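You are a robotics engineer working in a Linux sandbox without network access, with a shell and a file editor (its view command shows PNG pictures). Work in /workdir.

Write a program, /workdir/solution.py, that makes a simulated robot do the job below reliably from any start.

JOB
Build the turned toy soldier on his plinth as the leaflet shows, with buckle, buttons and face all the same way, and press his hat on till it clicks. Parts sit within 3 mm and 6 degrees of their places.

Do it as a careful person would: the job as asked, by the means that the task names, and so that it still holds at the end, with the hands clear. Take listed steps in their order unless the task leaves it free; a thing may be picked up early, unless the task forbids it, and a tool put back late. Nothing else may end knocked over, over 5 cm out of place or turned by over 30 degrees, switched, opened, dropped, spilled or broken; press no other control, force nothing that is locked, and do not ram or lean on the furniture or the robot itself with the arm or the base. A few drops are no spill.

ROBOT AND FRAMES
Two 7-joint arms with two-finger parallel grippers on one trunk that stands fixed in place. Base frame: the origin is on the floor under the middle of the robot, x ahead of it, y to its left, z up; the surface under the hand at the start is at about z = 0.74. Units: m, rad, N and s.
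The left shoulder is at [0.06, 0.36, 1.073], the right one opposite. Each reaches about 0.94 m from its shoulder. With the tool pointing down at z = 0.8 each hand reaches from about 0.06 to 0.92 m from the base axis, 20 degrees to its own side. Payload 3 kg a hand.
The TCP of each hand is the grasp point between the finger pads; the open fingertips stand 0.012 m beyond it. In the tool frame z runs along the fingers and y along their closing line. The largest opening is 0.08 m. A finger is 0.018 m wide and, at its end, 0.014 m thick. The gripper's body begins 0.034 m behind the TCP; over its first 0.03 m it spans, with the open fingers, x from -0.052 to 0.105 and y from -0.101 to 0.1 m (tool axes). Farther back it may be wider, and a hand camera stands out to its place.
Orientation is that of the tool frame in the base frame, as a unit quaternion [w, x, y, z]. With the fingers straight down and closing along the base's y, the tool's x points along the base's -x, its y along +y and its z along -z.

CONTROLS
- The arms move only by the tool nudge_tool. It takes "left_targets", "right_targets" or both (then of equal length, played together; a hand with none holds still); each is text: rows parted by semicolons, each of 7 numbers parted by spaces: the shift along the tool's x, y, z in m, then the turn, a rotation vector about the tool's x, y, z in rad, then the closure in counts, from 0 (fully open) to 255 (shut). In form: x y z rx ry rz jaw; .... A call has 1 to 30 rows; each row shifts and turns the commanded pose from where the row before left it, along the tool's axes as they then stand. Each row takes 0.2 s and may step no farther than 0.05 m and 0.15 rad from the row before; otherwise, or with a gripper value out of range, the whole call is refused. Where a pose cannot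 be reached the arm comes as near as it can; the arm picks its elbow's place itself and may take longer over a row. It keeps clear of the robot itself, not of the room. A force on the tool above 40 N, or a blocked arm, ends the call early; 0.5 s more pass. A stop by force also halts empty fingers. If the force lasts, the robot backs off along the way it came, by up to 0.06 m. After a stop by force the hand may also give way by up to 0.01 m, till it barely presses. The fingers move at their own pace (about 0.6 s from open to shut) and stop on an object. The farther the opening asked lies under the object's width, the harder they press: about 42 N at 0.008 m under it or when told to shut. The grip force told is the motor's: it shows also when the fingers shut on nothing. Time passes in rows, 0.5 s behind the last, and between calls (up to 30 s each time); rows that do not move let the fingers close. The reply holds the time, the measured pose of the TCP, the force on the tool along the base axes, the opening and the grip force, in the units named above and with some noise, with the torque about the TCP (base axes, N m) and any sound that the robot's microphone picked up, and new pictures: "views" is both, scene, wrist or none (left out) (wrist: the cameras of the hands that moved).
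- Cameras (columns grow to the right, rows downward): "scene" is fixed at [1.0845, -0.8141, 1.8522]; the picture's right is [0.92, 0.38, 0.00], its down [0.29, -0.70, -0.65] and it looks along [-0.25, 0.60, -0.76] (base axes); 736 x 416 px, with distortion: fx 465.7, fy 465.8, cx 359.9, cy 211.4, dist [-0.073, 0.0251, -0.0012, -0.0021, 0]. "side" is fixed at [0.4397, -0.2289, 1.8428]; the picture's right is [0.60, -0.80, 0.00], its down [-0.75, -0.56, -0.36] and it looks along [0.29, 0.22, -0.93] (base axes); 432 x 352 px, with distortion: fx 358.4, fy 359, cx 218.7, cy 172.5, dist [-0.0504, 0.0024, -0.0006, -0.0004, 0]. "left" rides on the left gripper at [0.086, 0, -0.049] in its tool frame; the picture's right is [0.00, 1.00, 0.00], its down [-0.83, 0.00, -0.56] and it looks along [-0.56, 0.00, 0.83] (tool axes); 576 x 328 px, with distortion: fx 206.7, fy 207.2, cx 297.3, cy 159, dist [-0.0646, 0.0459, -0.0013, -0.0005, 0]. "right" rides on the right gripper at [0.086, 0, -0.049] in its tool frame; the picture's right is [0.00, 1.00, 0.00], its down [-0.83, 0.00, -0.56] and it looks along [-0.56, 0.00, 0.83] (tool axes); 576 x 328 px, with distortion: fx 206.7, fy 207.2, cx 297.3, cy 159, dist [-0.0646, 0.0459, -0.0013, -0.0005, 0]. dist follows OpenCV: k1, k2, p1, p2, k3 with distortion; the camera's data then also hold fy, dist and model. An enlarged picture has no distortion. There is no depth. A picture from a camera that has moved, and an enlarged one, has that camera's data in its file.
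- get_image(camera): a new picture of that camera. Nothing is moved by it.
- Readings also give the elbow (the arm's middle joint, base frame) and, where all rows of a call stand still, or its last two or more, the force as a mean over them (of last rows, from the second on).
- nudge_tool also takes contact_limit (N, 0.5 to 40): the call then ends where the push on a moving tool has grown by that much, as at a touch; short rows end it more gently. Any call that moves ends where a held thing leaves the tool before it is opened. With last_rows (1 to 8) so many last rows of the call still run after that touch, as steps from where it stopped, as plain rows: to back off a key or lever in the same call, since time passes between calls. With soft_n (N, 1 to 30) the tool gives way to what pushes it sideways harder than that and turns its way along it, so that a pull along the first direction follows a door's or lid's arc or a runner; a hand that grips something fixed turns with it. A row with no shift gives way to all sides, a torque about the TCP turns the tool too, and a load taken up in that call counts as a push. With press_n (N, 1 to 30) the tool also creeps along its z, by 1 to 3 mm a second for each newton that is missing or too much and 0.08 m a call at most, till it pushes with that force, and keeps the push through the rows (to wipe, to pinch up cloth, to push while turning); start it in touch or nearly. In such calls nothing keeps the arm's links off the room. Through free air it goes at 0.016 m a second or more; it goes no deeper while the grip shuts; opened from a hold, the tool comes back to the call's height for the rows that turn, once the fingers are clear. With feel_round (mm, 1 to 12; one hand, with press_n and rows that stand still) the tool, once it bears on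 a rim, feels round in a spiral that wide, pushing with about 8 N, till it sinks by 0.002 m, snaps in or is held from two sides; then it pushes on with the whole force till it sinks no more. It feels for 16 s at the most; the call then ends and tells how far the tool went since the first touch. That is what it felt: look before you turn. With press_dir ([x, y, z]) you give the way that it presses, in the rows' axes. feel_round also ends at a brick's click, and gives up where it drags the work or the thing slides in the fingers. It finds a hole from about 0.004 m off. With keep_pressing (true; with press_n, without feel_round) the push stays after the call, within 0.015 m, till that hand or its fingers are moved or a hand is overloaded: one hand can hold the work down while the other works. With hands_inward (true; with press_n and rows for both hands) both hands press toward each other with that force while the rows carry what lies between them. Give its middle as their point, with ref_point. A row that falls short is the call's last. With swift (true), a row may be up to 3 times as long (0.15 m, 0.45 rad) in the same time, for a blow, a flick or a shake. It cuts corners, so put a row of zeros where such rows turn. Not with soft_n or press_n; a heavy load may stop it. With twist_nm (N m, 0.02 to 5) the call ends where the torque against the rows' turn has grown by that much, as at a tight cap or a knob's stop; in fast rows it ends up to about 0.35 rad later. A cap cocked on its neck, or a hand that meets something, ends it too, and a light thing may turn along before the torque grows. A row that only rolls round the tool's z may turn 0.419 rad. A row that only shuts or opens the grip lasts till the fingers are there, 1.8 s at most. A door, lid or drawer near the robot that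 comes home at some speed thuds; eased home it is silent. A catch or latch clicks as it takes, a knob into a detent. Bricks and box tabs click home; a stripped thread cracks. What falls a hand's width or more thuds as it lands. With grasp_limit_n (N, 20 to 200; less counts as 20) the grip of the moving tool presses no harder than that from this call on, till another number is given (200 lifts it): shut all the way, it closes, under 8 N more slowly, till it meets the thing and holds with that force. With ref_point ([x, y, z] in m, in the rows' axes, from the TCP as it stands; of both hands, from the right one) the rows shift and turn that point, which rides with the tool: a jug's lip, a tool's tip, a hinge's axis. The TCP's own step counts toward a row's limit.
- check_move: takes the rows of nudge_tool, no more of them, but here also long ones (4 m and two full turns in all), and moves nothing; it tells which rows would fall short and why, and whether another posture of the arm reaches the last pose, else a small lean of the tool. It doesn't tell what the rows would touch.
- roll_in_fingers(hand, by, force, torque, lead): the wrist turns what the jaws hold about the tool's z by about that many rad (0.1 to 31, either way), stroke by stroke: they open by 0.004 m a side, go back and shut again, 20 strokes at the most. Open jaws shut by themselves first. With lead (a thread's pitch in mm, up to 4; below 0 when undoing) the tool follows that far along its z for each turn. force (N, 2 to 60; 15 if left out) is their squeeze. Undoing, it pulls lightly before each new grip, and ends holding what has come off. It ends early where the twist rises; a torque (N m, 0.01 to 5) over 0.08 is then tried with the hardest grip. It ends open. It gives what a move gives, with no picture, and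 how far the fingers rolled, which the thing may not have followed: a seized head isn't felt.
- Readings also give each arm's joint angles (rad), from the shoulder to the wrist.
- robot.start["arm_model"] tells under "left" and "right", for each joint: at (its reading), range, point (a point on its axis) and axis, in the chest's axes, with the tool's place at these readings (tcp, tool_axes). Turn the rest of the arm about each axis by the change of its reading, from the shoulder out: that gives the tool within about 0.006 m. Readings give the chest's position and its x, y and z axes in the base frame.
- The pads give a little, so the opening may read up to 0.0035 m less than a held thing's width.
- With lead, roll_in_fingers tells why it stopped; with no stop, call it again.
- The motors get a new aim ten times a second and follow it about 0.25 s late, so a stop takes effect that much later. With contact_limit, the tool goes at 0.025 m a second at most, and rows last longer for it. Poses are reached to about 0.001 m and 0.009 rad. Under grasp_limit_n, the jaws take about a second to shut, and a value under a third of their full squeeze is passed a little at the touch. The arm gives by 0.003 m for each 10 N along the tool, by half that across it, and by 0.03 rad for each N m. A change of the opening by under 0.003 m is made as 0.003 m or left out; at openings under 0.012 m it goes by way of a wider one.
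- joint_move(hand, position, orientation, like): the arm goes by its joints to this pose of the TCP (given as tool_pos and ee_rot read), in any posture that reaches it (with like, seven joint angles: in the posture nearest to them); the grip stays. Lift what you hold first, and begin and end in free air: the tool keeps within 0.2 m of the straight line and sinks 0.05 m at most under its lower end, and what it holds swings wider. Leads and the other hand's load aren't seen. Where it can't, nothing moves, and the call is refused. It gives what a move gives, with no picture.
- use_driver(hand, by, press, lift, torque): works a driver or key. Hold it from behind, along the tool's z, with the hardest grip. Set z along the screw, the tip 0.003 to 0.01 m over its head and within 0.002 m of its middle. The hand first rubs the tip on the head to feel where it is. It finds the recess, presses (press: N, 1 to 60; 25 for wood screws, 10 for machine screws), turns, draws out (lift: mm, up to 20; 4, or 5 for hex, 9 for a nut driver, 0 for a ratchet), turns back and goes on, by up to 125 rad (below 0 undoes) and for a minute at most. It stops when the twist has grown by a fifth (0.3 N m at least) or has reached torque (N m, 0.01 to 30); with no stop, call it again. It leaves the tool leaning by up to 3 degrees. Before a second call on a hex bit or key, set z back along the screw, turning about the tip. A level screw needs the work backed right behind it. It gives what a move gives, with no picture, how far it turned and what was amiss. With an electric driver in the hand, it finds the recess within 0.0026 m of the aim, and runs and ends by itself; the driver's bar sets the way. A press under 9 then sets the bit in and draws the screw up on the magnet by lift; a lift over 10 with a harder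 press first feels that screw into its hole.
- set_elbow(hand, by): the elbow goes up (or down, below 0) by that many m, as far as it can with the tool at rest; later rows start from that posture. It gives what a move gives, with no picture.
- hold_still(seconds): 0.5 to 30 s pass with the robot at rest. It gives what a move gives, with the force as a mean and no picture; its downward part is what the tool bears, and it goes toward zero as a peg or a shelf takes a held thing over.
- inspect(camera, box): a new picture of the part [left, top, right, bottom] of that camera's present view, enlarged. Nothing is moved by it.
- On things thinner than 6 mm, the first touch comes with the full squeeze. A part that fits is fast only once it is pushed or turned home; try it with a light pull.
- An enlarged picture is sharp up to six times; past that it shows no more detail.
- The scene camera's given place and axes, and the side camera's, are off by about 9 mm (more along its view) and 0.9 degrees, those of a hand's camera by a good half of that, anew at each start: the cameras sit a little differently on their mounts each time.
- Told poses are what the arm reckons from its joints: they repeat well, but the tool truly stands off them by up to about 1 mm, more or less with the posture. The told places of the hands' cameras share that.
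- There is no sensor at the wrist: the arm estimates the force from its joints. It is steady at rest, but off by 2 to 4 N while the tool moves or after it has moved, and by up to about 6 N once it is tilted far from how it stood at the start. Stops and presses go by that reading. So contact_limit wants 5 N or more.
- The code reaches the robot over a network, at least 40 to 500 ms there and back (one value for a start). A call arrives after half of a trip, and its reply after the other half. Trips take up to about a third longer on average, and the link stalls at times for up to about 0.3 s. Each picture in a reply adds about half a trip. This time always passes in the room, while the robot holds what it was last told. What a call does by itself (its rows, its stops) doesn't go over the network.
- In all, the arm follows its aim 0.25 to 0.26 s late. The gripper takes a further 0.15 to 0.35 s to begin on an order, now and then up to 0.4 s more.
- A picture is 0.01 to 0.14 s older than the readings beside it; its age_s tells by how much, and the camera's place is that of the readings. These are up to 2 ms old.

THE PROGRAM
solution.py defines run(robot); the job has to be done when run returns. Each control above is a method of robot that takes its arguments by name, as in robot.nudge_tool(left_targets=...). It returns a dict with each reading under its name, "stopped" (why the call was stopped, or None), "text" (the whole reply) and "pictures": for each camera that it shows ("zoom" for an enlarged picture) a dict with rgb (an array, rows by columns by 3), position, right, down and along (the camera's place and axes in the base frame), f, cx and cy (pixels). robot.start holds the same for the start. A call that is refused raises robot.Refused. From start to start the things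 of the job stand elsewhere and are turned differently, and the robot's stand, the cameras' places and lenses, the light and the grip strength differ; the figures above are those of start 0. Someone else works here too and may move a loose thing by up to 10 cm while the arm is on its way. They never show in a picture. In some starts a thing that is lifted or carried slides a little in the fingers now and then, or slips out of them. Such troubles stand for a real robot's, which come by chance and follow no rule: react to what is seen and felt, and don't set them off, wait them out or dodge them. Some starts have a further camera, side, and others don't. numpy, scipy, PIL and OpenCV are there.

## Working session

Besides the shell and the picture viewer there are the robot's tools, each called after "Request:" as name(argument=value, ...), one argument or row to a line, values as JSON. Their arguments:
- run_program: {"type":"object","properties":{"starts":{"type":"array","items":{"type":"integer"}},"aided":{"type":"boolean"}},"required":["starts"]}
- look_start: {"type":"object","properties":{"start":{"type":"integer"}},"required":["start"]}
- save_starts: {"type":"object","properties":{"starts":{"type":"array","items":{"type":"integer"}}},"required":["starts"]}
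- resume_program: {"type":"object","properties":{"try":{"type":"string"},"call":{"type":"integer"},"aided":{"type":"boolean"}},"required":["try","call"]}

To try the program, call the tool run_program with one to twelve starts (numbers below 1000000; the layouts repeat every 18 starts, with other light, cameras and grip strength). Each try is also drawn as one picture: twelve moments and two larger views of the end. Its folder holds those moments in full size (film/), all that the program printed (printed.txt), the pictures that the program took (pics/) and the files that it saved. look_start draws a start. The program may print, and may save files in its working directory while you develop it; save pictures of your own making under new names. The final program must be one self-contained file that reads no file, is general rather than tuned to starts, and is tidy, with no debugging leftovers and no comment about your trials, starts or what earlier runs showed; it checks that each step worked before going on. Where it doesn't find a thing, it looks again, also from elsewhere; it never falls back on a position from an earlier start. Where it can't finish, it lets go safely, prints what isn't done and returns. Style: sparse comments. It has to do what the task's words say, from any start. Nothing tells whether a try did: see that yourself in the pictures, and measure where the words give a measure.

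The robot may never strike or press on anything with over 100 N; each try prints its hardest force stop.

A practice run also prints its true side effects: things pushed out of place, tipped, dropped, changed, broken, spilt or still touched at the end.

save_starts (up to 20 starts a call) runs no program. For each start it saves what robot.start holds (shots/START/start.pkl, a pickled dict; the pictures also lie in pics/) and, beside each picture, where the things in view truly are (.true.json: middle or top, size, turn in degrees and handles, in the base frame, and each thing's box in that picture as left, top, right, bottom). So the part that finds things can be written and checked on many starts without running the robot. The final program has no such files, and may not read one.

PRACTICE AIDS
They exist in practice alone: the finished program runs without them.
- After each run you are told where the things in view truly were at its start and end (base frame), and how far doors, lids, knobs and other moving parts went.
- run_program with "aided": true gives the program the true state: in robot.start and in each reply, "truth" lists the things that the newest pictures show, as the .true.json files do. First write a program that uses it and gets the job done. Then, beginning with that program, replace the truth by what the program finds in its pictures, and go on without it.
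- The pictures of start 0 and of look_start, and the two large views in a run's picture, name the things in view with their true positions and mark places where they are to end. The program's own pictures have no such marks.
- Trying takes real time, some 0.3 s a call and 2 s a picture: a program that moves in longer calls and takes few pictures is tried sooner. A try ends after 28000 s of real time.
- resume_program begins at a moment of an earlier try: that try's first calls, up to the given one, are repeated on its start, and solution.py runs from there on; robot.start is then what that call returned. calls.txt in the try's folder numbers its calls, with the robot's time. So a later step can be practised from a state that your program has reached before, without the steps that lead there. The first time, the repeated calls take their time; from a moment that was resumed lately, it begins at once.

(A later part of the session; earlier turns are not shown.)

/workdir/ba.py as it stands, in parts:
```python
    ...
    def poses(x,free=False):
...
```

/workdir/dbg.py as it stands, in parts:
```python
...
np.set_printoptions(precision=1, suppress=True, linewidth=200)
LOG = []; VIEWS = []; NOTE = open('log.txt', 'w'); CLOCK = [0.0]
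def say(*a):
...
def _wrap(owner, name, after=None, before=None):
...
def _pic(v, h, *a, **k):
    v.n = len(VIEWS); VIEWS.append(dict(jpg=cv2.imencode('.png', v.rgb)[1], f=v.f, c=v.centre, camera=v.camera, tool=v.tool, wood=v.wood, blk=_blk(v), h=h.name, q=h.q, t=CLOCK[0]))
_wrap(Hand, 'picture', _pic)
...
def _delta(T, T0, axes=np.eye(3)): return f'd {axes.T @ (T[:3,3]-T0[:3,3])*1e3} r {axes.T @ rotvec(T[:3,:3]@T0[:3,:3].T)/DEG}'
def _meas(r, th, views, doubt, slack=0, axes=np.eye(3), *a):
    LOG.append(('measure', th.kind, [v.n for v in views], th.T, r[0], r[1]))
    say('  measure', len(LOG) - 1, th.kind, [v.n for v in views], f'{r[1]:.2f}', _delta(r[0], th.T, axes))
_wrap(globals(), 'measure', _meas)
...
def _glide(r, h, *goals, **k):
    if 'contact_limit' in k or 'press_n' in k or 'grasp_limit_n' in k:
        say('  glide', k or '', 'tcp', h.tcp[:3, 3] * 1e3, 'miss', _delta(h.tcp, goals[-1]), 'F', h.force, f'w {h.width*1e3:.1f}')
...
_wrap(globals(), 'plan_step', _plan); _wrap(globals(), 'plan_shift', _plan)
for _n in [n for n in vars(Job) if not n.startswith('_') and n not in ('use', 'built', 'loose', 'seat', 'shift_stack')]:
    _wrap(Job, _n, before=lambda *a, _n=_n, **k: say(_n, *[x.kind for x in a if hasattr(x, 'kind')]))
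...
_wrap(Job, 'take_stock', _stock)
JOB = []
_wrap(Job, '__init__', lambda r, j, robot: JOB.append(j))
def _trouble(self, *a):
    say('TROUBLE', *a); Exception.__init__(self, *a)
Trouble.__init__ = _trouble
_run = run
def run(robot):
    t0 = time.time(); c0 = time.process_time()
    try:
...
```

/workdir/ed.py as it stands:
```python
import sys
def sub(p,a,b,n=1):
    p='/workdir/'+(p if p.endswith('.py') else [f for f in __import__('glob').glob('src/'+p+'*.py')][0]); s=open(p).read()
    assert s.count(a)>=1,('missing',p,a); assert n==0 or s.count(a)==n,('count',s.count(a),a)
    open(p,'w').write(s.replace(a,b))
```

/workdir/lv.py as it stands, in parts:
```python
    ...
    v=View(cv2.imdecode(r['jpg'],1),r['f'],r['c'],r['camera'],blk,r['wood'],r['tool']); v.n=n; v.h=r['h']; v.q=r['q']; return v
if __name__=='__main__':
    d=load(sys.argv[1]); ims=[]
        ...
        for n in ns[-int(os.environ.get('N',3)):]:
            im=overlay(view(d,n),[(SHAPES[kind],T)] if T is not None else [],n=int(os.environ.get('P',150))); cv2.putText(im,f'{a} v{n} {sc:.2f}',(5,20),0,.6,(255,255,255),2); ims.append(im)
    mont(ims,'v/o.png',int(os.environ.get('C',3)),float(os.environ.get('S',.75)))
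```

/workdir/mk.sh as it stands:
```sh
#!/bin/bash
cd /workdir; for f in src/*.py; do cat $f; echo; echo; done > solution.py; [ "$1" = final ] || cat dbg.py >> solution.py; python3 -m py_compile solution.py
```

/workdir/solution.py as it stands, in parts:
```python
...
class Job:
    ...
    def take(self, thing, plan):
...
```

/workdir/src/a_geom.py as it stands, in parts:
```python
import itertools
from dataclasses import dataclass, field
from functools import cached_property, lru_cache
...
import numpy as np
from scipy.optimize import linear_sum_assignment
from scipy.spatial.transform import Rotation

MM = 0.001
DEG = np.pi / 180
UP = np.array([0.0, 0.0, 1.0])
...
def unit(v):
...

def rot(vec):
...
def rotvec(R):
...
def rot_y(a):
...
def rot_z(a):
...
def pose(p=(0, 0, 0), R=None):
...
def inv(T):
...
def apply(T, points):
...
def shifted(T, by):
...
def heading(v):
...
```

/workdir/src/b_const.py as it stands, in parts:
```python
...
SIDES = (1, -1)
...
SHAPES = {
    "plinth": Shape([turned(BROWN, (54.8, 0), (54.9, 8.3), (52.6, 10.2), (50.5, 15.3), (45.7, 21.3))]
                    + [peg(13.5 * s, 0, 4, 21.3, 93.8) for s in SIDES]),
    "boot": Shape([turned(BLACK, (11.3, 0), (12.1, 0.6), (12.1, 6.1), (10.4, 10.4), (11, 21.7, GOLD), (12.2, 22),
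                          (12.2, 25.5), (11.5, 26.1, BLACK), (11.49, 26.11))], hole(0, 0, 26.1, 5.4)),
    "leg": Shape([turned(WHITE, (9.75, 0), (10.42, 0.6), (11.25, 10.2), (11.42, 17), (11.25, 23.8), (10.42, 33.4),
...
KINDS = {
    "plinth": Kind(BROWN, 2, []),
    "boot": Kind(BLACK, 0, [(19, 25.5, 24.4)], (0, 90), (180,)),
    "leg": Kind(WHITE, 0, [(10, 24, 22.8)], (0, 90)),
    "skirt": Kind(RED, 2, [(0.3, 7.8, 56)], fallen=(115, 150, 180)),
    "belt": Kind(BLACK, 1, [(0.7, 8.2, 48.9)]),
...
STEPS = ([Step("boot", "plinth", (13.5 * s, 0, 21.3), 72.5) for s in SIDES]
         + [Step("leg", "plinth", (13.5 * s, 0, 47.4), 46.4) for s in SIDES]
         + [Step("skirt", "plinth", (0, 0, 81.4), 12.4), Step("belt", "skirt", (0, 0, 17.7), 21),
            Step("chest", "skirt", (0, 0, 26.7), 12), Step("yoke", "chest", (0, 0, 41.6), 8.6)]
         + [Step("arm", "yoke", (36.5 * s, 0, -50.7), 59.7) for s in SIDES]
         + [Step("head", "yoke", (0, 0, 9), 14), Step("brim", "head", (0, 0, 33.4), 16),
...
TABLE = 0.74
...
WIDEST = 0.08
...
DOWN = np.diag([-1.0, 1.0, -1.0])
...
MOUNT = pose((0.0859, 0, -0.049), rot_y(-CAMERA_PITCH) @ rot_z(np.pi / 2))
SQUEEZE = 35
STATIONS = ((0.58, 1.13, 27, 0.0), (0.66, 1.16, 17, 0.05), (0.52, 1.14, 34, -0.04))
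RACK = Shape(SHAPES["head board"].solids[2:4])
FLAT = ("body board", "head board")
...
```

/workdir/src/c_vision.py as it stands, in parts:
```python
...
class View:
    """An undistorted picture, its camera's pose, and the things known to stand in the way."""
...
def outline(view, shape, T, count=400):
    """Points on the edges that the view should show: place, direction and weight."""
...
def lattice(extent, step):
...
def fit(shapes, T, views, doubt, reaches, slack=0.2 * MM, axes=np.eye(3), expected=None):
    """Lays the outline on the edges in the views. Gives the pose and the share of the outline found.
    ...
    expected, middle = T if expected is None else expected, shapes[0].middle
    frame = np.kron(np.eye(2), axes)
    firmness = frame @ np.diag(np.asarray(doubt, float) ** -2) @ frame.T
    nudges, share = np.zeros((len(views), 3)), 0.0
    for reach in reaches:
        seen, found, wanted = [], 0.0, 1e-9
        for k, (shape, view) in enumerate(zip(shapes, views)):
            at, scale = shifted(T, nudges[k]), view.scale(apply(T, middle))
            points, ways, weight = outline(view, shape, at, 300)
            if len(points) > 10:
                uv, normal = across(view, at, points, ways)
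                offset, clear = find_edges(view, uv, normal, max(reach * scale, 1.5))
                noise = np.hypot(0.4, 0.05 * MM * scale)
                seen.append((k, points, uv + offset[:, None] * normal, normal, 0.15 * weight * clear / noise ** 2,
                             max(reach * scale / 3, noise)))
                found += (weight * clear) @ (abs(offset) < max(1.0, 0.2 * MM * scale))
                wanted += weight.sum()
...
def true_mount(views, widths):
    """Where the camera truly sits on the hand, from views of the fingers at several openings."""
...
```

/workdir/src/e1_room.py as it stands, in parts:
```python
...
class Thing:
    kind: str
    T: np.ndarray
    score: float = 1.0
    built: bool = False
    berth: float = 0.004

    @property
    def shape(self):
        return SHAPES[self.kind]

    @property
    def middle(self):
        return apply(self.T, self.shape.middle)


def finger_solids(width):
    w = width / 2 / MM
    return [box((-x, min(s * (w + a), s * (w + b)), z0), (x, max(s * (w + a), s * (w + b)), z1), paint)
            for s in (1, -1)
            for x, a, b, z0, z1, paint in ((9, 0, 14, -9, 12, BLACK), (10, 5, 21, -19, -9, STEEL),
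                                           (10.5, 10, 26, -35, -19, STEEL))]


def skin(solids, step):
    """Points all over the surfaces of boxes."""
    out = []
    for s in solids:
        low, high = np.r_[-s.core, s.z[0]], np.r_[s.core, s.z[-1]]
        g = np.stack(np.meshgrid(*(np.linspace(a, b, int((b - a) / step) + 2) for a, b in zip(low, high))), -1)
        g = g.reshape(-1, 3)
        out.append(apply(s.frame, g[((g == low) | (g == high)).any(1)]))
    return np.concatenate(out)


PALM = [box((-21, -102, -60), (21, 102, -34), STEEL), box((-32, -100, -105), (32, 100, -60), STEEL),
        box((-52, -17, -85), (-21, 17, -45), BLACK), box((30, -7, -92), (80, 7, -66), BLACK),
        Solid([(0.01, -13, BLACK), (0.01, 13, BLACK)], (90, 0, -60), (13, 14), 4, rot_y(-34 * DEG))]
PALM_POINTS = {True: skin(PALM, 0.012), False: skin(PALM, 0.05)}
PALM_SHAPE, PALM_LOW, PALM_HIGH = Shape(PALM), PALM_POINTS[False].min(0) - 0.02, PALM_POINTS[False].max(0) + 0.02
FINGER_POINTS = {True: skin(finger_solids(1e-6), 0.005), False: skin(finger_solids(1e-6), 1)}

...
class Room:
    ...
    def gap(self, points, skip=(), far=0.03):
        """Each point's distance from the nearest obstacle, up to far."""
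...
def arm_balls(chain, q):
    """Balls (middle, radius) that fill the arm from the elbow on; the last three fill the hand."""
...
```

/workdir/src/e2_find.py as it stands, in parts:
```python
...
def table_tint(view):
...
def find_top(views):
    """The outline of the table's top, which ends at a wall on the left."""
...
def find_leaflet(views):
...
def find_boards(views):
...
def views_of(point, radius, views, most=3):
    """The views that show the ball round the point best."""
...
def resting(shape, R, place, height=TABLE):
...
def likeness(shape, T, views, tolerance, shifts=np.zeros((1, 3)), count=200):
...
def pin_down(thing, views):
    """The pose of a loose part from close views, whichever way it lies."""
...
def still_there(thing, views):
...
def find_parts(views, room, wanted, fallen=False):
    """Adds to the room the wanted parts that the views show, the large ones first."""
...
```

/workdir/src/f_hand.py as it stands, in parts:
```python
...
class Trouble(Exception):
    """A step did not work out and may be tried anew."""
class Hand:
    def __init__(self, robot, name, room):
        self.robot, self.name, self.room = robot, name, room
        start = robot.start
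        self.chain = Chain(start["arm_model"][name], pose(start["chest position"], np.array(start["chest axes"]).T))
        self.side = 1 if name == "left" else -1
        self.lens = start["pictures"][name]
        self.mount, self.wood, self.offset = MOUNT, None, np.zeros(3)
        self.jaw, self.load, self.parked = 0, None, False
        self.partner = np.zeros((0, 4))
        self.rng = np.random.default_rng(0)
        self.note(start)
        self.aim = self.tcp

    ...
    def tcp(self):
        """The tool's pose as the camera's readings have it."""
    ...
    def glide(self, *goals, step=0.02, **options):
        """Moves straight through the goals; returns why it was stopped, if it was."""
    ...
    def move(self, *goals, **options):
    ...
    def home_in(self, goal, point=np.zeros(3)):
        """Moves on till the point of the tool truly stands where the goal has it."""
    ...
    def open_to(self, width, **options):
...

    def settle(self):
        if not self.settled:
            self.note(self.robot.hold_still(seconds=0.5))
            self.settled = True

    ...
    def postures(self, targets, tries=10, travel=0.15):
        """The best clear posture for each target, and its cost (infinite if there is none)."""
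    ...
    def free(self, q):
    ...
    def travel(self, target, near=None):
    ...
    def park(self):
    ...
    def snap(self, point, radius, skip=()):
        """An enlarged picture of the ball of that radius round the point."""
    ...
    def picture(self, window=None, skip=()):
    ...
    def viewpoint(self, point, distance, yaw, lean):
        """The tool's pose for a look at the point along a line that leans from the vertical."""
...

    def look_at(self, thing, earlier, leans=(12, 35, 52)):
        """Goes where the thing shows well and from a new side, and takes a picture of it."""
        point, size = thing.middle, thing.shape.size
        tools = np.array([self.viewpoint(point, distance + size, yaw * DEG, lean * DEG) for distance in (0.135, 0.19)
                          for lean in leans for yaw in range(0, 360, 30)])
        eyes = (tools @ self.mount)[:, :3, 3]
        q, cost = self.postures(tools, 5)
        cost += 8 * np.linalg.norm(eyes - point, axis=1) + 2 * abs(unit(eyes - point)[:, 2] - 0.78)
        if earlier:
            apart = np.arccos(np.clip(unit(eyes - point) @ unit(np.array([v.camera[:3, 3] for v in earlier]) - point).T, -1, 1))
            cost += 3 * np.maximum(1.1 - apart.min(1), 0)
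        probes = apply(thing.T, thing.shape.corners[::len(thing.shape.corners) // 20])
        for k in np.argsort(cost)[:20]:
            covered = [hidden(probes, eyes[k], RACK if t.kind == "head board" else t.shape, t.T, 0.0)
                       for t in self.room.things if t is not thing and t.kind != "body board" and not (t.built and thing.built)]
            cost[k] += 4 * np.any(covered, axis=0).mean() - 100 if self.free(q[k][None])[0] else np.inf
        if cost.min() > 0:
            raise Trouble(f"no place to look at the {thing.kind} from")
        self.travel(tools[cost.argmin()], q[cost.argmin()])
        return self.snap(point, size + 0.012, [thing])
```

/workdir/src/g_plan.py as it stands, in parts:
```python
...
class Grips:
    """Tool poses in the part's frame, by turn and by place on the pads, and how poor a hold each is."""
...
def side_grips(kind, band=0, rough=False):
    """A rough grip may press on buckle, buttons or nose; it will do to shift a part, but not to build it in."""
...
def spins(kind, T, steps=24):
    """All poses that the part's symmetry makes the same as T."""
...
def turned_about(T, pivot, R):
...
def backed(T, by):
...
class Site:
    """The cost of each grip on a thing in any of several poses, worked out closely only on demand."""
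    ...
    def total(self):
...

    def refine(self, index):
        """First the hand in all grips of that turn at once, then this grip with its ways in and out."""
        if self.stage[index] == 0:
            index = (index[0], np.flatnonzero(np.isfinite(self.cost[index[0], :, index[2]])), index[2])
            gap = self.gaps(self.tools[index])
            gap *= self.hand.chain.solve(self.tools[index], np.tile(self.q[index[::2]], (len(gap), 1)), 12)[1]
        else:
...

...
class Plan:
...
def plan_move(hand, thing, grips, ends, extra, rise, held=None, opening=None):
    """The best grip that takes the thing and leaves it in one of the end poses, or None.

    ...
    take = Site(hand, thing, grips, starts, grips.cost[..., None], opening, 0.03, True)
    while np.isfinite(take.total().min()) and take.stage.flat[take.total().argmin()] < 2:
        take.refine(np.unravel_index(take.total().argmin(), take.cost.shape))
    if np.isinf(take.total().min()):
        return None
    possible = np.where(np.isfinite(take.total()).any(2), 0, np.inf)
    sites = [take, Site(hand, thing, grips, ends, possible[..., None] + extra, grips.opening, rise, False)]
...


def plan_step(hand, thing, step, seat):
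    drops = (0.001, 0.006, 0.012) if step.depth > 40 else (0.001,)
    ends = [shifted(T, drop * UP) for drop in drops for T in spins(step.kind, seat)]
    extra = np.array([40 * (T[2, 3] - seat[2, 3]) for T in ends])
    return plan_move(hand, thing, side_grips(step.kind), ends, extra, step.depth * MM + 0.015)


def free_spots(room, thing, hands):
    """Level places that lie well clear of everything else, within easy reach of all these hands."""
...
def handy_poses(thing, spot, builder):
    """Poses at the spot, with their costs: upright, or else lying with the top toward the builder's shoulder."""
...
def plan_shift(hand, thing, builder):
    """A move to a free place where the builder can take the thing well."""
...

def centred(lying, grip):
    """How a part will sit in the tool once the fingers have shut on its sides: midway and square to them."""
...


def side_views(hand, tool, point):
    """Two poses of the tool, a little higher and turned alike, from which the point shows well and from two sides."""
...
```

View /workdir/v/o.png

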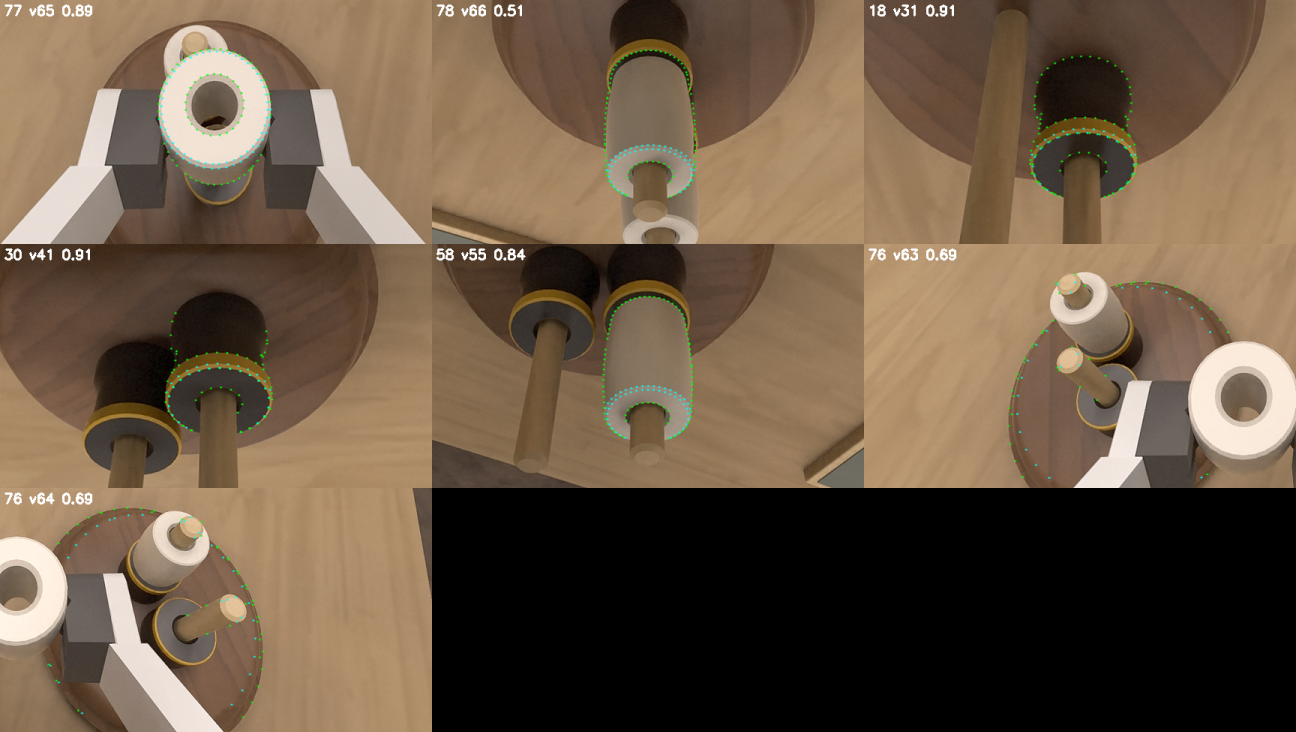

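```bash
cd /workdir; python3 - <<'E'
from ed import sub
sub('a_','from dataclasses import dataclass, field','from dataclasses import dataclass')
sub('a_','from scipy.optimize import linear_sum_assignment\n','')
sub('e1','''    berth: float = 0.004

    @property
    def shape(self):
        return SHAPES[self.kind]

    @property
    def middle(self):
        return apply(self.T, self.shape.middle)
''','''    berth: float = 0.004
    shape: Shape = None

    def __post_init__(self):
        self.shape = self.shape or SHAPES[self.kind]

    @property
    def middle(self):
        return apply(self.T, self.shape.middle)


class Assembly:
    """Several things as one shape, in the base frame. Only those that are shown have an outline."""

    def __init__(self, things, shown):
        self.parts = [(t.shape, inv(t.T), t.middle) for t in things]
        self.edges = np.concatenate([np.c_[apply(t.T, e[:, :3]), apply(t.T, e[:, 3:6]), e[:, 6:9] @ t.T[:3, :3].T,
                                           e[:, 9:12] @ t.T[:3, :3].T, e[:, 12]] for t in shown for e in [t.shape.edges]])
        self.spots = np.concatenate([np.c_[apply(t.T, s[:, :3]), s[:, 3:6] @ t.T[:3, :3].T, s[:, 6:]]
                                     for t in shown for s in [t.shape.spots]])
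        self.middle = np.mean([t.middle for t in shown], axis=0)
        self.size = max(np.linalg.norm(t.middle - self.middle) + t.shape.size for t in things)

    def distance(self, points):
        out = np.ones(len(points))
        for shape, back, middle in self.parts:
            d = np.linalg.norm(points - middle, axis=1) - shape.size
            if (d < 0.003).any():
                d[d < 0.003] = shape.distance(apply(back, points[d < 0.003]))
            out = np.minimum(out, d)
        return out


def as_one(things, shown=None):
    return Thing("soldier", np.eye(4), shape=Assembly(things, shown or things))
''')
sub('c_','outline(view, shape, at, 300)','outline(view, shape, at, 300 if len(shape.edges) < 3000 else 800)')
sub('g_','''    def refine(self, index):''','''    def best(self):
        """The index of the cheapest grip and pose that are clear, if there is one."""
        while np.isfinite(self.total().min()):
            index = np.unravel_index(self.total().argmin(), self.cost.shape)
            if self.stage[index] == 2:
                return index
            self.refine(index)
        return None

    def refine(self, index):''')
sub('g_','''    while np.isfinite(take.total().min()) and take.stage.flat[take.total().argmin()] < 2:
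        take.refine(np.unravel_index(take.total().argmin(), take.cost.shape))
    if np.isinf(take.total().min()):
        return None
''','''    if take.best() is None:
        return None
''')
sub('g_','''def plan_step(hand, thing, step, seat):
    drops = (0.001, 0.006, 0.012) if step.depth > 40 else (0.001,)
    ends = [shifted(T, drop * UP) for drop in drops for T in spins(step.kind, seat)]
    extra = np.array([40 * (T[2, 3] - seat[2, 3]) for T in ends])
    return plan_move(hand, thing, side_grips(step.kind), ends, extra, step.depth * MM + 0.015)
''','''def plan_onward(hand, ends, extra, rise):
    """The best end pose for the load as it now sits in the fingers, or None."""
    grips = Grips(inv(hand.load.T)[None, None], np.zeros((1, 1)), hand.held, hand.opening)
    site = Site(hand, Thing(hand.load.kind, hand.tcp @ hand.load.T), grips, ends, extra, hand.opening, rise, False)
    index = site.best()
    return index and Plan(hand, site.total()[index], grips, hand.opening, None, grips.poses[0, 0], ends[index[2]],
                          [None, site.q[index[::2]]], False)


def seatings(step, seat):
    """Poses to let the part go in, their costs, and how far above them its way begins."""
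    drops = (0.001, 0.006, 0.012) if step.depth > 40 else (0.001,)
    ends = [shifted(T, drop * UP) for drop in drops for T in spins(step.kind, seat)]
    return ends, np.array([40 * (T[2, 3] - seat[2, 3]) for T in ends]), step.depth * MM + 0.015


def plan_step(hand, thing, step, seat):
    return plan_move(hand, thing, side_grips(step.kind), *seatings(step, seat))
''')
sub('g_','''def centred(lying, grip):''','''def plan_unload(hand, builder):
    """A free place for the load: in a handy pose, or else in whatever pose it has under the upright hand."""
    thing = Thing(hand.load.kind, hand.tcp @ hand.load.T)
    for spot in free_spots(hand.room, thing, {hand, builder}):
        ends, extra = handy_poses(thing, spot, builder)
        for yaw, lean, height in itertools.product(range(0, 360, 45), (0, 25, -25), (0.002, 0.01)):
            R = rot_z(yaw * DEG) @ rot_y(lean * DEG) @ DOWN @ hand.load.T[:3, :3]
            ends, extra = ends + [resting(thing.shape, R, spot, spot[2] + height)], np.r_[extra, 8 + 200 * height - R[2, 2]]
        plan = plan_onward(hand, ends, extra, 0.03)
        if plan:
            return plan
    raise Trouble(f"no place to set the {thing.kind} down")


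def centred(lying, grip):''')
sub('f_','''        self.jaw, self.load, self.parked = 0, None, False
''','''        self.jaw, self.opening, self.load, self.held = 0, WIDEST, None, 0.0
''')
sub('f_','''    def settle(self):''','''    def withdraw(self):
        """Backs out of a tight place after a mishap, and finds out whether the load is still there."""
        self.settled = False
        self.settle()
        self.aim = self.tcp
        if self.width < 0.6 * self.held:
            self.load = None
        if not self.load and self.width < self.opening:
            self.open_to(self.opening)
        for _ in range(3):
            if not self.free(self.q[None])[0]:
                self.glide(shifted(self.aim, 0.03 * UP) if self.load else backed(self.aim, 0.025), step=0.004)

    def settle(self):''')
sub('f_','''    def look_at(self, thing, earlier, leans=(12, 35, 52)):
        """Goes where the thing shows well and from a new side, and takes a picture of it."""''','''    def look_at(self, thing, earlier, leans=(12, 35, 52), front=False, skip=()):
        """Goes where the thing, or its front, shows well and from a new side, and takes a picture of it."""''')
sub('f_','''        if earlier:
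            apart''','''        cost += 3 * (1 + unit(eyes - point) @ thing.T[:3, 1]) * front
        if earlier:
            apart''')
sub('f_','''for t in self.room.things if t is not thing and t.kind != "body board" and not (t.built and thing.built)]
            cost[k] += 4 * np.any(covered, axis=0).mean() - 100''','''for t in self.room.things if t is not thing and t.kind != "body board"]
            cost[k] += 4 * np.any(covered, axis=0).mean() - 100''')
sub('f_','return self.snap(point, size + 0.012, [thing])','return self.snap(point, size + 0.012, [thing, *skip])')
E
cat > src/h_job.py <<'E'
# ---------------------------------------------------------------- the job

def measure(thing, views, doubt, slack=0.2 * MM, axes=np.eye(3), first=2.0):
    """Fits the thing's outline closely; gives its pose and the share of the outline that was found."""
    reaches = np.array([first, 1.2, 0.8, 0.5, 0.4]) * MM
    return fit([thing.shape] * len(views), thing.T, views, doubt, reaches, slack, axes)


def nudged(thing, views, extent, axes=np.eye(3), step=0.001):
    """The thing, shifted to where its outline agrees best with the views."""
    shifts = lattice(extent, step) @ axes.T
    score = likeness(thing.shape, thing.T, views, 0.8 * step, shifts, 120 if thing.kind in KINDS else 400)
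    return Thing(thing.kind, shifted(thing.T, shifts[(score - 5 * np.linalg.norm(shifts, axis=1)).argmax()]), shape=thing.shape)


def seat_error(thing, seat):
    """How far the part is from its seat: sideways, in height, and in its turn."""
    off = inv(seat) @ thing.T
    turn = np.arccos(np.clip(abs(off[2, 2]), 0, 1))
    if KINDS[thing.kind].fold:
        turn = min(np.linalg.norm(rotvec((inv(T) @ thing.T)[:3, :3])) for T in spins(thing.kind, seat))
    shift = apply(off, thing.shape.middle) - thing.shape.middle
    return np.hypot(*shift[:2]), shift[2], turn


class Job:
    def __init__(self, robot):
        self.room = Room()
        self.hands = [Hand(robot, name, self.room) for name in ("left", "right")]
        self.done, self.surveys = 0, 0

    def use(self, hand):
        for other in self.hands:
            if other is not hand:
                other.park()

    def stack(self):
        return [t for t in self.room.things if t.built]

    def built(self, kind):
        return next(t for t in self.stack() if t.kind == kind)

    def loose(self):
        return [t for t in self.room.things if t.kind in KINDS and not t.built]

    def seat(self, step):
        return self.built(step.guide).T @ pose(np.array(step.seat) * MM)

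    def nearest_hand(self, thing):
        return min(self.hands, key=lambda hand: np.linalg.norm(hand.chain.shoulder - thing.middle))

    def builder(self, hand):
        """This hand if the plinth lies within its easy reach, else the nearer one."""
        plinth = self.built("plinth")
        return hand if np.linalg.norm((hand.chain.shoulder - plinth.middle)[:2]) < 0.78 else self.nearest_hand(plinth)

    # ---- looking over the table

    def prepare(self):
        for hand, other in zip(self.hands, self.hands[::-1]):
            hand.park()
            other.partner = arm_balls(hand.chain, hand.q[None])[0][0]
        for hand in self.hands:
            self.use(hand)
            self.calibrate(hand)
        tiles, wides = self.scan()
        room = self.room
        room.top = find_top(wides)
        room.wall = room.top[:, 1].max() - 0.012
        room.things = [find_leaflet(wides)] + find_boards(wides)
        for thing in room.things:
            doubt = [0.01, 0.01, 0.0003, 0.001, 0.001 if thing.kind in FLAT else 0.02, 0.05]
            thing.T = fit([thing.shape] * len(tiles), thing.T, tiles, doubt, np.array([6, 4, 2.5, 1.5]) * MM, 1 * MM)[0]
        self.find_plinth(tiles)
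        self.take_stock(tiles)

    def calibrate(self, hand):
        """Finds how the camera sits on the hand, from its view of the fingers."""
        hand.travel(hand.viewpoint(np.array([0.55, 0.2 * hand.side, 1.05]), 0.0, 0.0, 0.05))
        views, widths = [], []
        for width, sides in ((0.016, (0,)), (WIDEST, SIDES)):
            hand.open_to(width)
            for side in sides:
                views.append(hand.snap(apply(hand.tcp, [0, side * (width / 2 + 0.012), -0.003]), 0.026))
                widths.append(hand.width)
        hand.mount, share = true_mount(views, widths)
        if share < 0.5:
            raise Trouble(f"the {hand.name} camera does not show the fingers well")

    def scan(self):
        """Enlarged and whole pictures of the table, each time from other places."""
        x, z, lean, aside = STATIONS[self.surveys % len(STATIONS)]
        self.surveys += 1
        tiles, wides = [], []
        skip = [t for t in self.room.things if t.kind != "leaflet"]
        for hand in sorted(self.hands, key=lambda h: h.parked):
            self.use(hand)
            hand.open_to(WIDEST)
            for y, columns in ((0.11 + aside, (0,)), (0.33, SIDES)):
                hand.travel(hand.viewpoint(np.array([x, y * hand.side, z]), 0.0, 0.0, lean * DEG))
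                if not self.stack():
                    wides.append(hand.picture(skip=self.room.things))
                    hand.wood = wides[-1].wood = table_tint(wides[-1]) if hand.wood is None else hand.wood
                for column, top in itertools.product(columns, (4, 108)):
                    left = hand.lens["cx"] + 95 * column - 112
                    tiles.append(hand.picture([left, top, left + 224, top + 127], skip))
        return tiles, wides

    def find_plinth(self, views):
        room, stack = self.room, self.stack()
        for view in views if not stack else ():
            view.blockers += [(t.shape, t.T) for t in room.things if t.kind == "leaflet"]
        if stack and still_there(as_one(stack), views):
            return
        room.things = [t for t in room.things if not t.built]
        missing = ["plinth"]
        find_parts(views, room, missing)
        found = None if missing else room.things.pop()
        room.things += stack
        if found is None:
            raise Trouble("the plinth is not to be seen")
        place = np.r_[found.T[:2, 3], TABLE]
        if not stack:
            yaw = heading(found.T[:3, 0]) + np.pi * (found.T[0, 1] < 0)
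            room.things.append(Thing("plinth", pose(place, rot_z(yaw)), built=True, berth=0.0))
            return
        whole, near = as_one(stack), views_of(place + 0.05 * UP, 0.03, views)
        turns = [pose(place, rot_z(yaw * DEG)) @ pose(-stack[0].T[:3, 3]) for yaw in range(-180, 180, 10)]
        scores = [likeness(whole.shape, T, near, 1.5 * MM, lattice((0.004,) * 3, 0.002), 500).max() + 0.01 * T[0, 0] for T in turns]
        self.shift_stack(turns[np.argmax(scores)])

    def take_stock(self, views):
        """Forgets the parts that are no longer where they were, and looks for all that are missing."""
        wanted = [step.kind for step in STEPS[self.done:]]
        for thing in self.loose():
            if thing.kind in wanted and (thing.T[2, 3] > TABLE + 0.03 or still_there(thing, views)):
                wanted.remove(thing.kind)
            else:
                self.room.things.remove(thing)
        find_parts(views, self.room, wanted, fallen=self.surveys > 1)

    def shift_stack(self, change):
        for thing in self.stack():
            thing.T = change @ thing.T

    def locate_stack(self, views, shown, extent, extra=()):
        """Moves the built parts, as one piece, to where the views have those shown."""
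        whole = nudged(as_one(self.stack() + list(extra), shown), views, extent)
        change, share = measure(whole, views, [0.003, 0.003, 0.001, 0.002, 0.002, 0.04], 0.1 * MM)
        if share < 0.35:
            raise Trouble("the plinth is not where it was")
        self.shift_stack(change)

    # ---- taking a part

    def study(self, hand, thing):
        """Looks closely at a loose part, and at those beside it, from several sides."""
        self.use(hand)
        hand.open_to(WIDEST)
        views = []
        others = {t: [] for t in self.loose() if t is not thing and t.berth > 0.001
                  and np.linalg.norm(t.middle - thing.middle) < t.shape.size + thing.shape.size + 0.025}
        for front in (False, False, True)[:3 if KINDS[thing.kind].fold == 1 else 2]:
            views.append(hand.look_at(thing, views, front=front))
            found = pin_down(thing, views)
            if found.score < 0.25:
                self.room.things.remove(thing)
                raise Trouble(f"the {thing.kind} is not where it was")
            thing.T, thing.score, thing.berth = found.T, found.score, 0.001
            for other, seen in others.items():
                seen.append(hand.snap(other.middle, other.shape.size + 0.012, [other]))
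        for other, seen in others.items():
            found = pin_down(other, seen)
            if found.score > 0.4:
                other.T, other.berth = found.T, 0.001
        for t in (thing, *others):
            sunk = self.room.gap(apply(t.T, t.shape.edges[:, :3]), [u for u in self.room.things if u.kind not in FLAT]).min()
            t.T = shifted(t.T, -sunk * UP * (abs(sunk) < 0.003))

    def grasp(self, thing, plan):
        hand = plan.hand
        self.use(hand)
        hand.opening = plan.opening
        hand.open_to(plan.opening)
        hand.travel(backed(thing.T @ plan.take, 0.05), plan.postures[0])
        views = []
        for close in (False, True):
            if close:
                self.close_in(hand, thing.T @ plan.take)
            views.append(hand.snap(thing.middle, thing.shape.size + 0.006, [thing]))
            T, share = measure(thing, views, [0.001] * 3 + [0.01] * 3, 0.1 * MM)
            if min(share, measure(Thing(thing.kind, T), views[-1:], [0.0005] * 3 + [0.005] * 3)[1]) < 0.4:
                raise Trouble(f"the {thing.kind} has moved")
            thing.T = T
        lying = inv(hand.tcp) @ thing.T @ plan.take @ inv(plan.grip)
        hand.open_to(0.0, grasp_limit_n=SQUEEZE)
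        if not -0.005 < hand.width - plan.grips.width < 0.003 + (plan.opening - plan.grips.opening):
            raise Trouble(f"the fingers missed the {thing.kind}")
        self.room.things.remove(thing)
        hand.load = Thing(thing.kind, inv(plan.grip) if plan.rough else centred(lying, plan.grip))
        hand.held, hand.opening = hand.width, plan.grips.opening

    def close_in(self, hand, goal):
        """The last stretch toward a part, with a light touch."""
        hand.home_in(backed(goal, 0.02))
        stopped = hand.glide(shifted(backed(goal, 0.006), hand.aim[:3, 3] - hand.tcp[:3, 3]), step=0.003, contact_limit=7)
        if not stopped:
            stopped = hand.glide(shifted(hand.aim, goal[:3, 3] - hand.tcp[:3, 3]), step=0.0012, contact_limit=7)
        if stopped and np.linalg.norm(goal[:3, 3] - hand.tcp[:3, 3]) > 0.003:
            raise Trouble(stopped)
        if stopped:
            hand.move(shifted(hand.aim, 0.0005 * UP))

    def lift(self, hand):
        hand.move(shifted(hand.aim, 0.008 * UP), step=0.002)
        hand.move(shifted(hand.aim, 0.022 * UP), step=0.008)

    def check_hold(self, hand):
        """Measures how the load sits in the fingers, which may have changed."""
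        load = hand.load
        view = hand.snap(apply(hand.tcp, load.middle), load.shape.size + 0.006, [load])
        axes, held = view.tool[:3, :3], Thing(load.kind, view.tool @ load.T)
        T, share = measure(held, [view], [0.0004, 0.0002, 0.0004, 0.005, 0.012, 0.005], 0.02 * MM, axes, 1.5)
        if share < 0.9 * load.score:
            pivot = view.tool[:3, 3]
            for pitch in (0, 6, -6, 13, -13, 22, -22):
                guess = Thing(load.kind, turned_about(held.T, pivot, rot(axes[:, 1] * pitch * DEG)))
                guess = nudged(guess, [view], (0.01, 0, 0.01), axes)
                other, more = measure(guess, [view], [0.003, 0.0002, 0.003, 0.01, 0.1, 0.01], 0.02 * MM, axes)
                if more > share + 0.06:
                    T, share = other, more
        if share < 0.35 or hand.width < 0.6 * hand.held:
            raise Trouble(f"the {load.kind} does not sit in the fingers as it should")
        load.T, load.score = inv(view.tool) @ T, share

    # ---- setting a part down

    def let_go(self, hand):
        thing = Thing(hand.load.kind, hand.tcp @ hand.load.T, berth=0.001)
        hand.load = None
        hand.open_to(hand.opening)
        self.room.things.append(thing)
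        hand.move(backed(hand.aim, 0.012), step=0.003)
        hand.move(backed(hand.aim, 0.038), step=0.01)
        return thing

    def set_down(self, plan):
        hand, end = plan.hand, plan.end @ plan.grip
        hand.travel(shifted(end, 0.03 * UP), plan.postures[1])
        if hand.glide(shifted(end, 0.012 * UP), step=0.004, contact_limit=8) or hand.glide(end, step=0.0015, contact_limit=6):
            hand.move(shifted(hand.aim, 0.0005 * UP))
        self.let_go(hand).berth = 0.004

    def shift(self, thing):
        """Moves a part that cannot be built in as it lies, or else one that is in the way of it."""
        beside = sorted(self.loose(), key=lambda t: np.linalg.norm(t.middle - thing.middle))
        for part in [t for t in beside if np.linalg.norm(t.middle - thing.middle) < 0.12]:
            hand = self.nearest_hand(part)
            if part is not thing:
                self.study(hand, part)
            plan = plan_shift(hand, part, self.builder(hand))
            if plan:
                self.grasp(part, plan)
                self.lift(hand)
                return self.set_down(plan)
        raise Trouble(f"no way to take the {thing.kind}")

    # ---- building a part in

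    def over_seat(self, plan, step, height):
        """The tool's pose that has the load so high over its seat."""
        seat = self.seat(step)
        end = min(spins(step.kind, seat, 360), key=lambda T: np.linalg.norm(T[:3, :3] - plan.end[:3, :3]))
        return shifted(end, height * UP) @ inv(plan.hand.load.T)

    def keep_to(self, plan, step):
        """The plan, or a new one if the load has slid in the fingers."""
        hand = plan.hand
        self.check_hold(hand)
        slide = plan.grip @ hand.load.T
        if np.linalg.norm(slide[:3, 3]) > 0.003 or np.linalg.norm(rotvec(slide[:3, :3])) > 4 * DEG:
            plan = plan_onward(hand, *seatings(step, self.seat(step)))
        if plan is None:
            raise Trouble(f"the {step.kind} has slid in the fingers")
        return plan

    def locate_guide(self, hand, step, above):
        """Measures the part that guides the load, from places near the tool's pose above it."""
        mouth, views = self.seat(step)[:3, 3] + step.depth * MM * UP, []
        for tool in side_views(hand, above, mouth):
            hand.move(tool)
            views.append(hand.snap(mouth - 0.012 * UP, 0.04, self.stack()))
        self.locate_stack(views, self.stack(), (0.01, 0.01, 0.002))
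        self.locate_stack(views, [self.built(step.guide)], (0, 0, 0))

    def start_on(self, plan, step):
        """Brings the load over its pegs or its hole and starts it there; gives the plan that it kept to."""
        hand, depth = plan.hand, step.depth * MM
        plan = self.keep_to(plan, step)
        for _ in range(4):
            hand.travel(self.over_seat(plan, step, depth + 0.016), plan.postures[1])
            self.locate_guide(hand, step, self.over_seat(plan, step, depth + 0.016))
            hand.move(*(self.over_seat(plan, step, depth + h) for h in (0.016, 0.008)), step=0.012)
            plan, before = self.keep_to(plan, step), plan
            if plan is before:
                hand.home_in(self.over_seat(plan, step, depth + 0.002), hand.load.T[:3, 3])
                stopped = hand.glide(shifted(hand.aim, -0.008 * UP), step=0.001, contact_limit=6)
                if not stopped or (hand.tcp - self.over_seat(plan, step, depth))[2, 3] < -0.004:
                    return plan
            hand.move(shifted(hand.aim, 0.014 * UP), step=0.004)
        raise Trouble(f"the {step.kind} does not go in")

    def push_home(self, plan, step):
        hand, drop = plan.hand, plan.end[2, 3] - self.seat(step)[2, 3]
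        short = (hand.tcp - self.over_seat(plan, step, max(drop, 0.001)))[2, 3]
        if short > 0:
            hand.glide(shifted(hand.aim, -short * UP), step=0.002, contact_limit=8)
        if step.kind == "hat":
            for force in (20, 36):
                short = (hand.tcp - self.over_seat(plan, step, -0.012))[2, 3]
                hand.glide(shifted(hand.aim, -short * UP), step=0.001, contact_limit=force)
                if "click" in hand.text:
                    break
            hand.move(shifted(hand.aim, 0.0005 * UP))

    def check_seat(self, hand, step, thing):
        """Looks whether the part sits in its place and counts it as built if so; forgets it if it is not there."""
        self.use(hand)
        hand.open_to(WIDEST)
        views, front = [], KINDS[step.kind].fold == 1
        for extent in ((0.001, 0.001, 0.006), (0.008, 0.008, step.depth * MM / 2 + 0.004)):
            thing.T = self.seat(step)
            views.append(hand.look_at(thing, views, (45, 58), front, self.stack()))
            self.locate_stack(views, self.stack(), (0.006, 0.006, 0), [thing])
            seen = [View(v.rgb, v.f, v.centre, v.camera, v.blockers + [(t.shape, t.T) for t in self.stack()], v.wood) for v in views]
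            guess = Thing(step.kind, shifted(self.seat(step), (extent[2] - 0.004) * UP))
            thing.T, share = measure(nudged(guess, seen, extent), seen, [extent[0], extent[0], 0.003, 0.02, 0.02, 0.1])
            aside, high, turn = seat_error(thing, self.seat(step))
            if share > 0.4 and aside < 0.002 and abs(high) < 0.0015 and turn < 4 * DEG:
                thing.T, thing.built, thing.berth = self.seat(step), True, 0.0
                self.done += 1
                return
        if share < 0.45:
            self.room.things.remove(thing)

    # ---- the steps

    def do_step(self, step):
        seat = self.seat(step)
        parts = [t for t in self.loose() if t.kind == step.kind]
        if not parts:
            raise Trouble(f"no {step.kind} is to be seen")
        thing = min(parts, key=lambda t: np.linalg.norm(t.middle - seat[:3, 3]))
        hand = self.nearest_hand(thing)
        builder = self.builder(hand)
        aside, high, turn = seat_error(thing, seat)
        started = aside < 0.003 and high < step.depth * MM - 0.002
        if not started:
            self.study(hand, thing)
        plan = plan_step(hand, thing, step, seat)
        if builder is not hand and (plan is None or plan.cost > 2):
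            plan = min(filter(None, (plan, plan_step(builder, thing, step, seat))), key=lambda p: p.cost, default=None)
        if plan is None:
            return self.shift(thing)
        self.grasp(thing, plan)
        if started:
            plan.end = shifted(min(spins(step.kind, seat, 360), key=lambda T: np.linalg.norm(T - plan.hand.tcp @ plan.hand.load.T)), MM * UP)
            plan.hand.move(self.over_seat(plan, step, high + 0.0005), step=0.002)
        else:
            self.lift(plan.hand)
            plan = self.start_on(plan, step)
        self.push_home(plan, step)
        self.check_seat(plan.hand, step, self.let_go(plan.hand))

    def free_hands(self):
        for hand in self.hands:
            if not hand.parked:
                hand.withdraw()
            if hand.load:
                with contextlib.suppress(Trouble):
                    self.check_hold(hand)
                self.set_down(plan_unload(hand, self.builder(hand)))

    def regain(self):
        """After a mishap: frees the hands and finds out anew where everything is."""
        self.free_hands()
        if not self.stack():
            return self.prepare()
        views, step = self.scan()[0], STEPS[self.done]
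        self.find_plinth(views)
        self.take_stock(views)
        if sum(t.kind == step.kind for t in self.loose()) < sum(s.kind == step.kind for s in STEPS[self.done:]):
            self.room.things.append(Thing(step.kind, self.seat(step)))
            self.check_seat(self.nearest_hand(self.built("plinth")), step, self.room.things[-1])


def run(robot):
    job, unsure, tries, done = Job(robot), True, 0, 0
    while job.done < len(STEPS) and tries < MOST_TRIES:
        try:
            if unsure:
                job.regain()
            unsure = False
            if job.done < len(STEPS):
                job.do_step(STEPS[job.done])
        except Trouble as trouble:
            print(f"Looking again: {trouble}")
            unsure = True
        tries, done = (tries + 1 if job.done == done else 0), job.done
    job.free_hands()
    for hand in job.hands:
        hand.park()
    if job.done < len(STEPS):
        print("Not built in:", ", ".join(step.kind for step in STEPS[job.done:]))
E
python3 - <<'E'
from ed import sub
sub('a_','import itertools\n','import contextlib\nimport itertools\n')
sub('b_','SQUEEZE = 35\n','SQUEEZE = 35\nMOST_TRIES = 6\n')
sub('dbg.py',"('use', 'built', 'loose', 'seat', 'shift_stack')","('use', 'built', 'loose', 'seat', 'shift_stack', 'stack', 'nearest_hand', 'builder', 'over_seat', 'close_in', 'lift', 'keep_to', 'locate_stack', 'check_hold')")
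sub('dbg.py',"""    LOG.append(('measure', th.kind, [v.n for v in views], th.T, r[0], r[1]))
    say('  measure', len(LOG) - 1, th.kind, [v.n for v in views], f'{r[1]:.2f}', _delta(r[0], th.T, axes))""",
"""    ns = [getattr(v, 'n', None) or [u.n for u in ALL if u.rgb is v.rgb][0] for v in views]
    LOG.append(('measure', th.kind if th.kind in KINDS else th.shape.spec, ns, th.T, r[0], r[1]))
    m = pose(th.shape.middle)
    say('  measure', len(LOG) - 1, th.kind, ns, f'{r[1]:.2f}', _delta(r[0] @ m, (th.T if th.kind in KINDS else np.eye(4)) @ m, axes))""")
sub('dbg.py',"v.n = len(VIEWS);","v.n = len(VIEWS); ALL[:] = ALL[-6:] + [v];")
sub('dbg.py',"LOG = [];","ALL = []; LOG = [];")
sub('dbg.py',"JOB = []\n","""JOB = []
def _asm(r, a, things, shown): a.spec = [(t.kind, t.T.copy(), t in shown) for t in things]
_wrap(Assembly, '__init__', _asm)
_wrap(globals(), 'seat_error', lambda r, th, seat: say(f'  seat error {th.kind} {r[0]*1e3:.1f} {r[1]*1e3:.1f} {r[2]/DEG:.1f}') if r[0] < .02 else 0)
_wrap(globals(), 'plan_onward', lambda r, h, *a: say('ONWARD', r and (r.cost, r.end[:3, 3] * 1e3)))
def _open(r, h, w, **k): say(f'  open {w*1e3:.0f} -> {h.width*1e3:.1f}') if w < .079 else 0
_wrap(Hand, 'open_to', _open)
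""")
sub('dbg.py',"or 'grasp_limit_n' in k","")
sub('lv.py',"[(SHAPES[kind],T)]","[(SHAPES[kind] if isinstance(kind,str) else asm(kind),T)]")
sub('lv.py',"if __name__","def asm(spec):\n    th=[Thing(k,T) for k,T,s in spec]; return Assembly(th,[t for t,(k,T,s) in zip(th,spec) if s])\nif __name__")
E
./mk.sh
```

```text
(no output)
```

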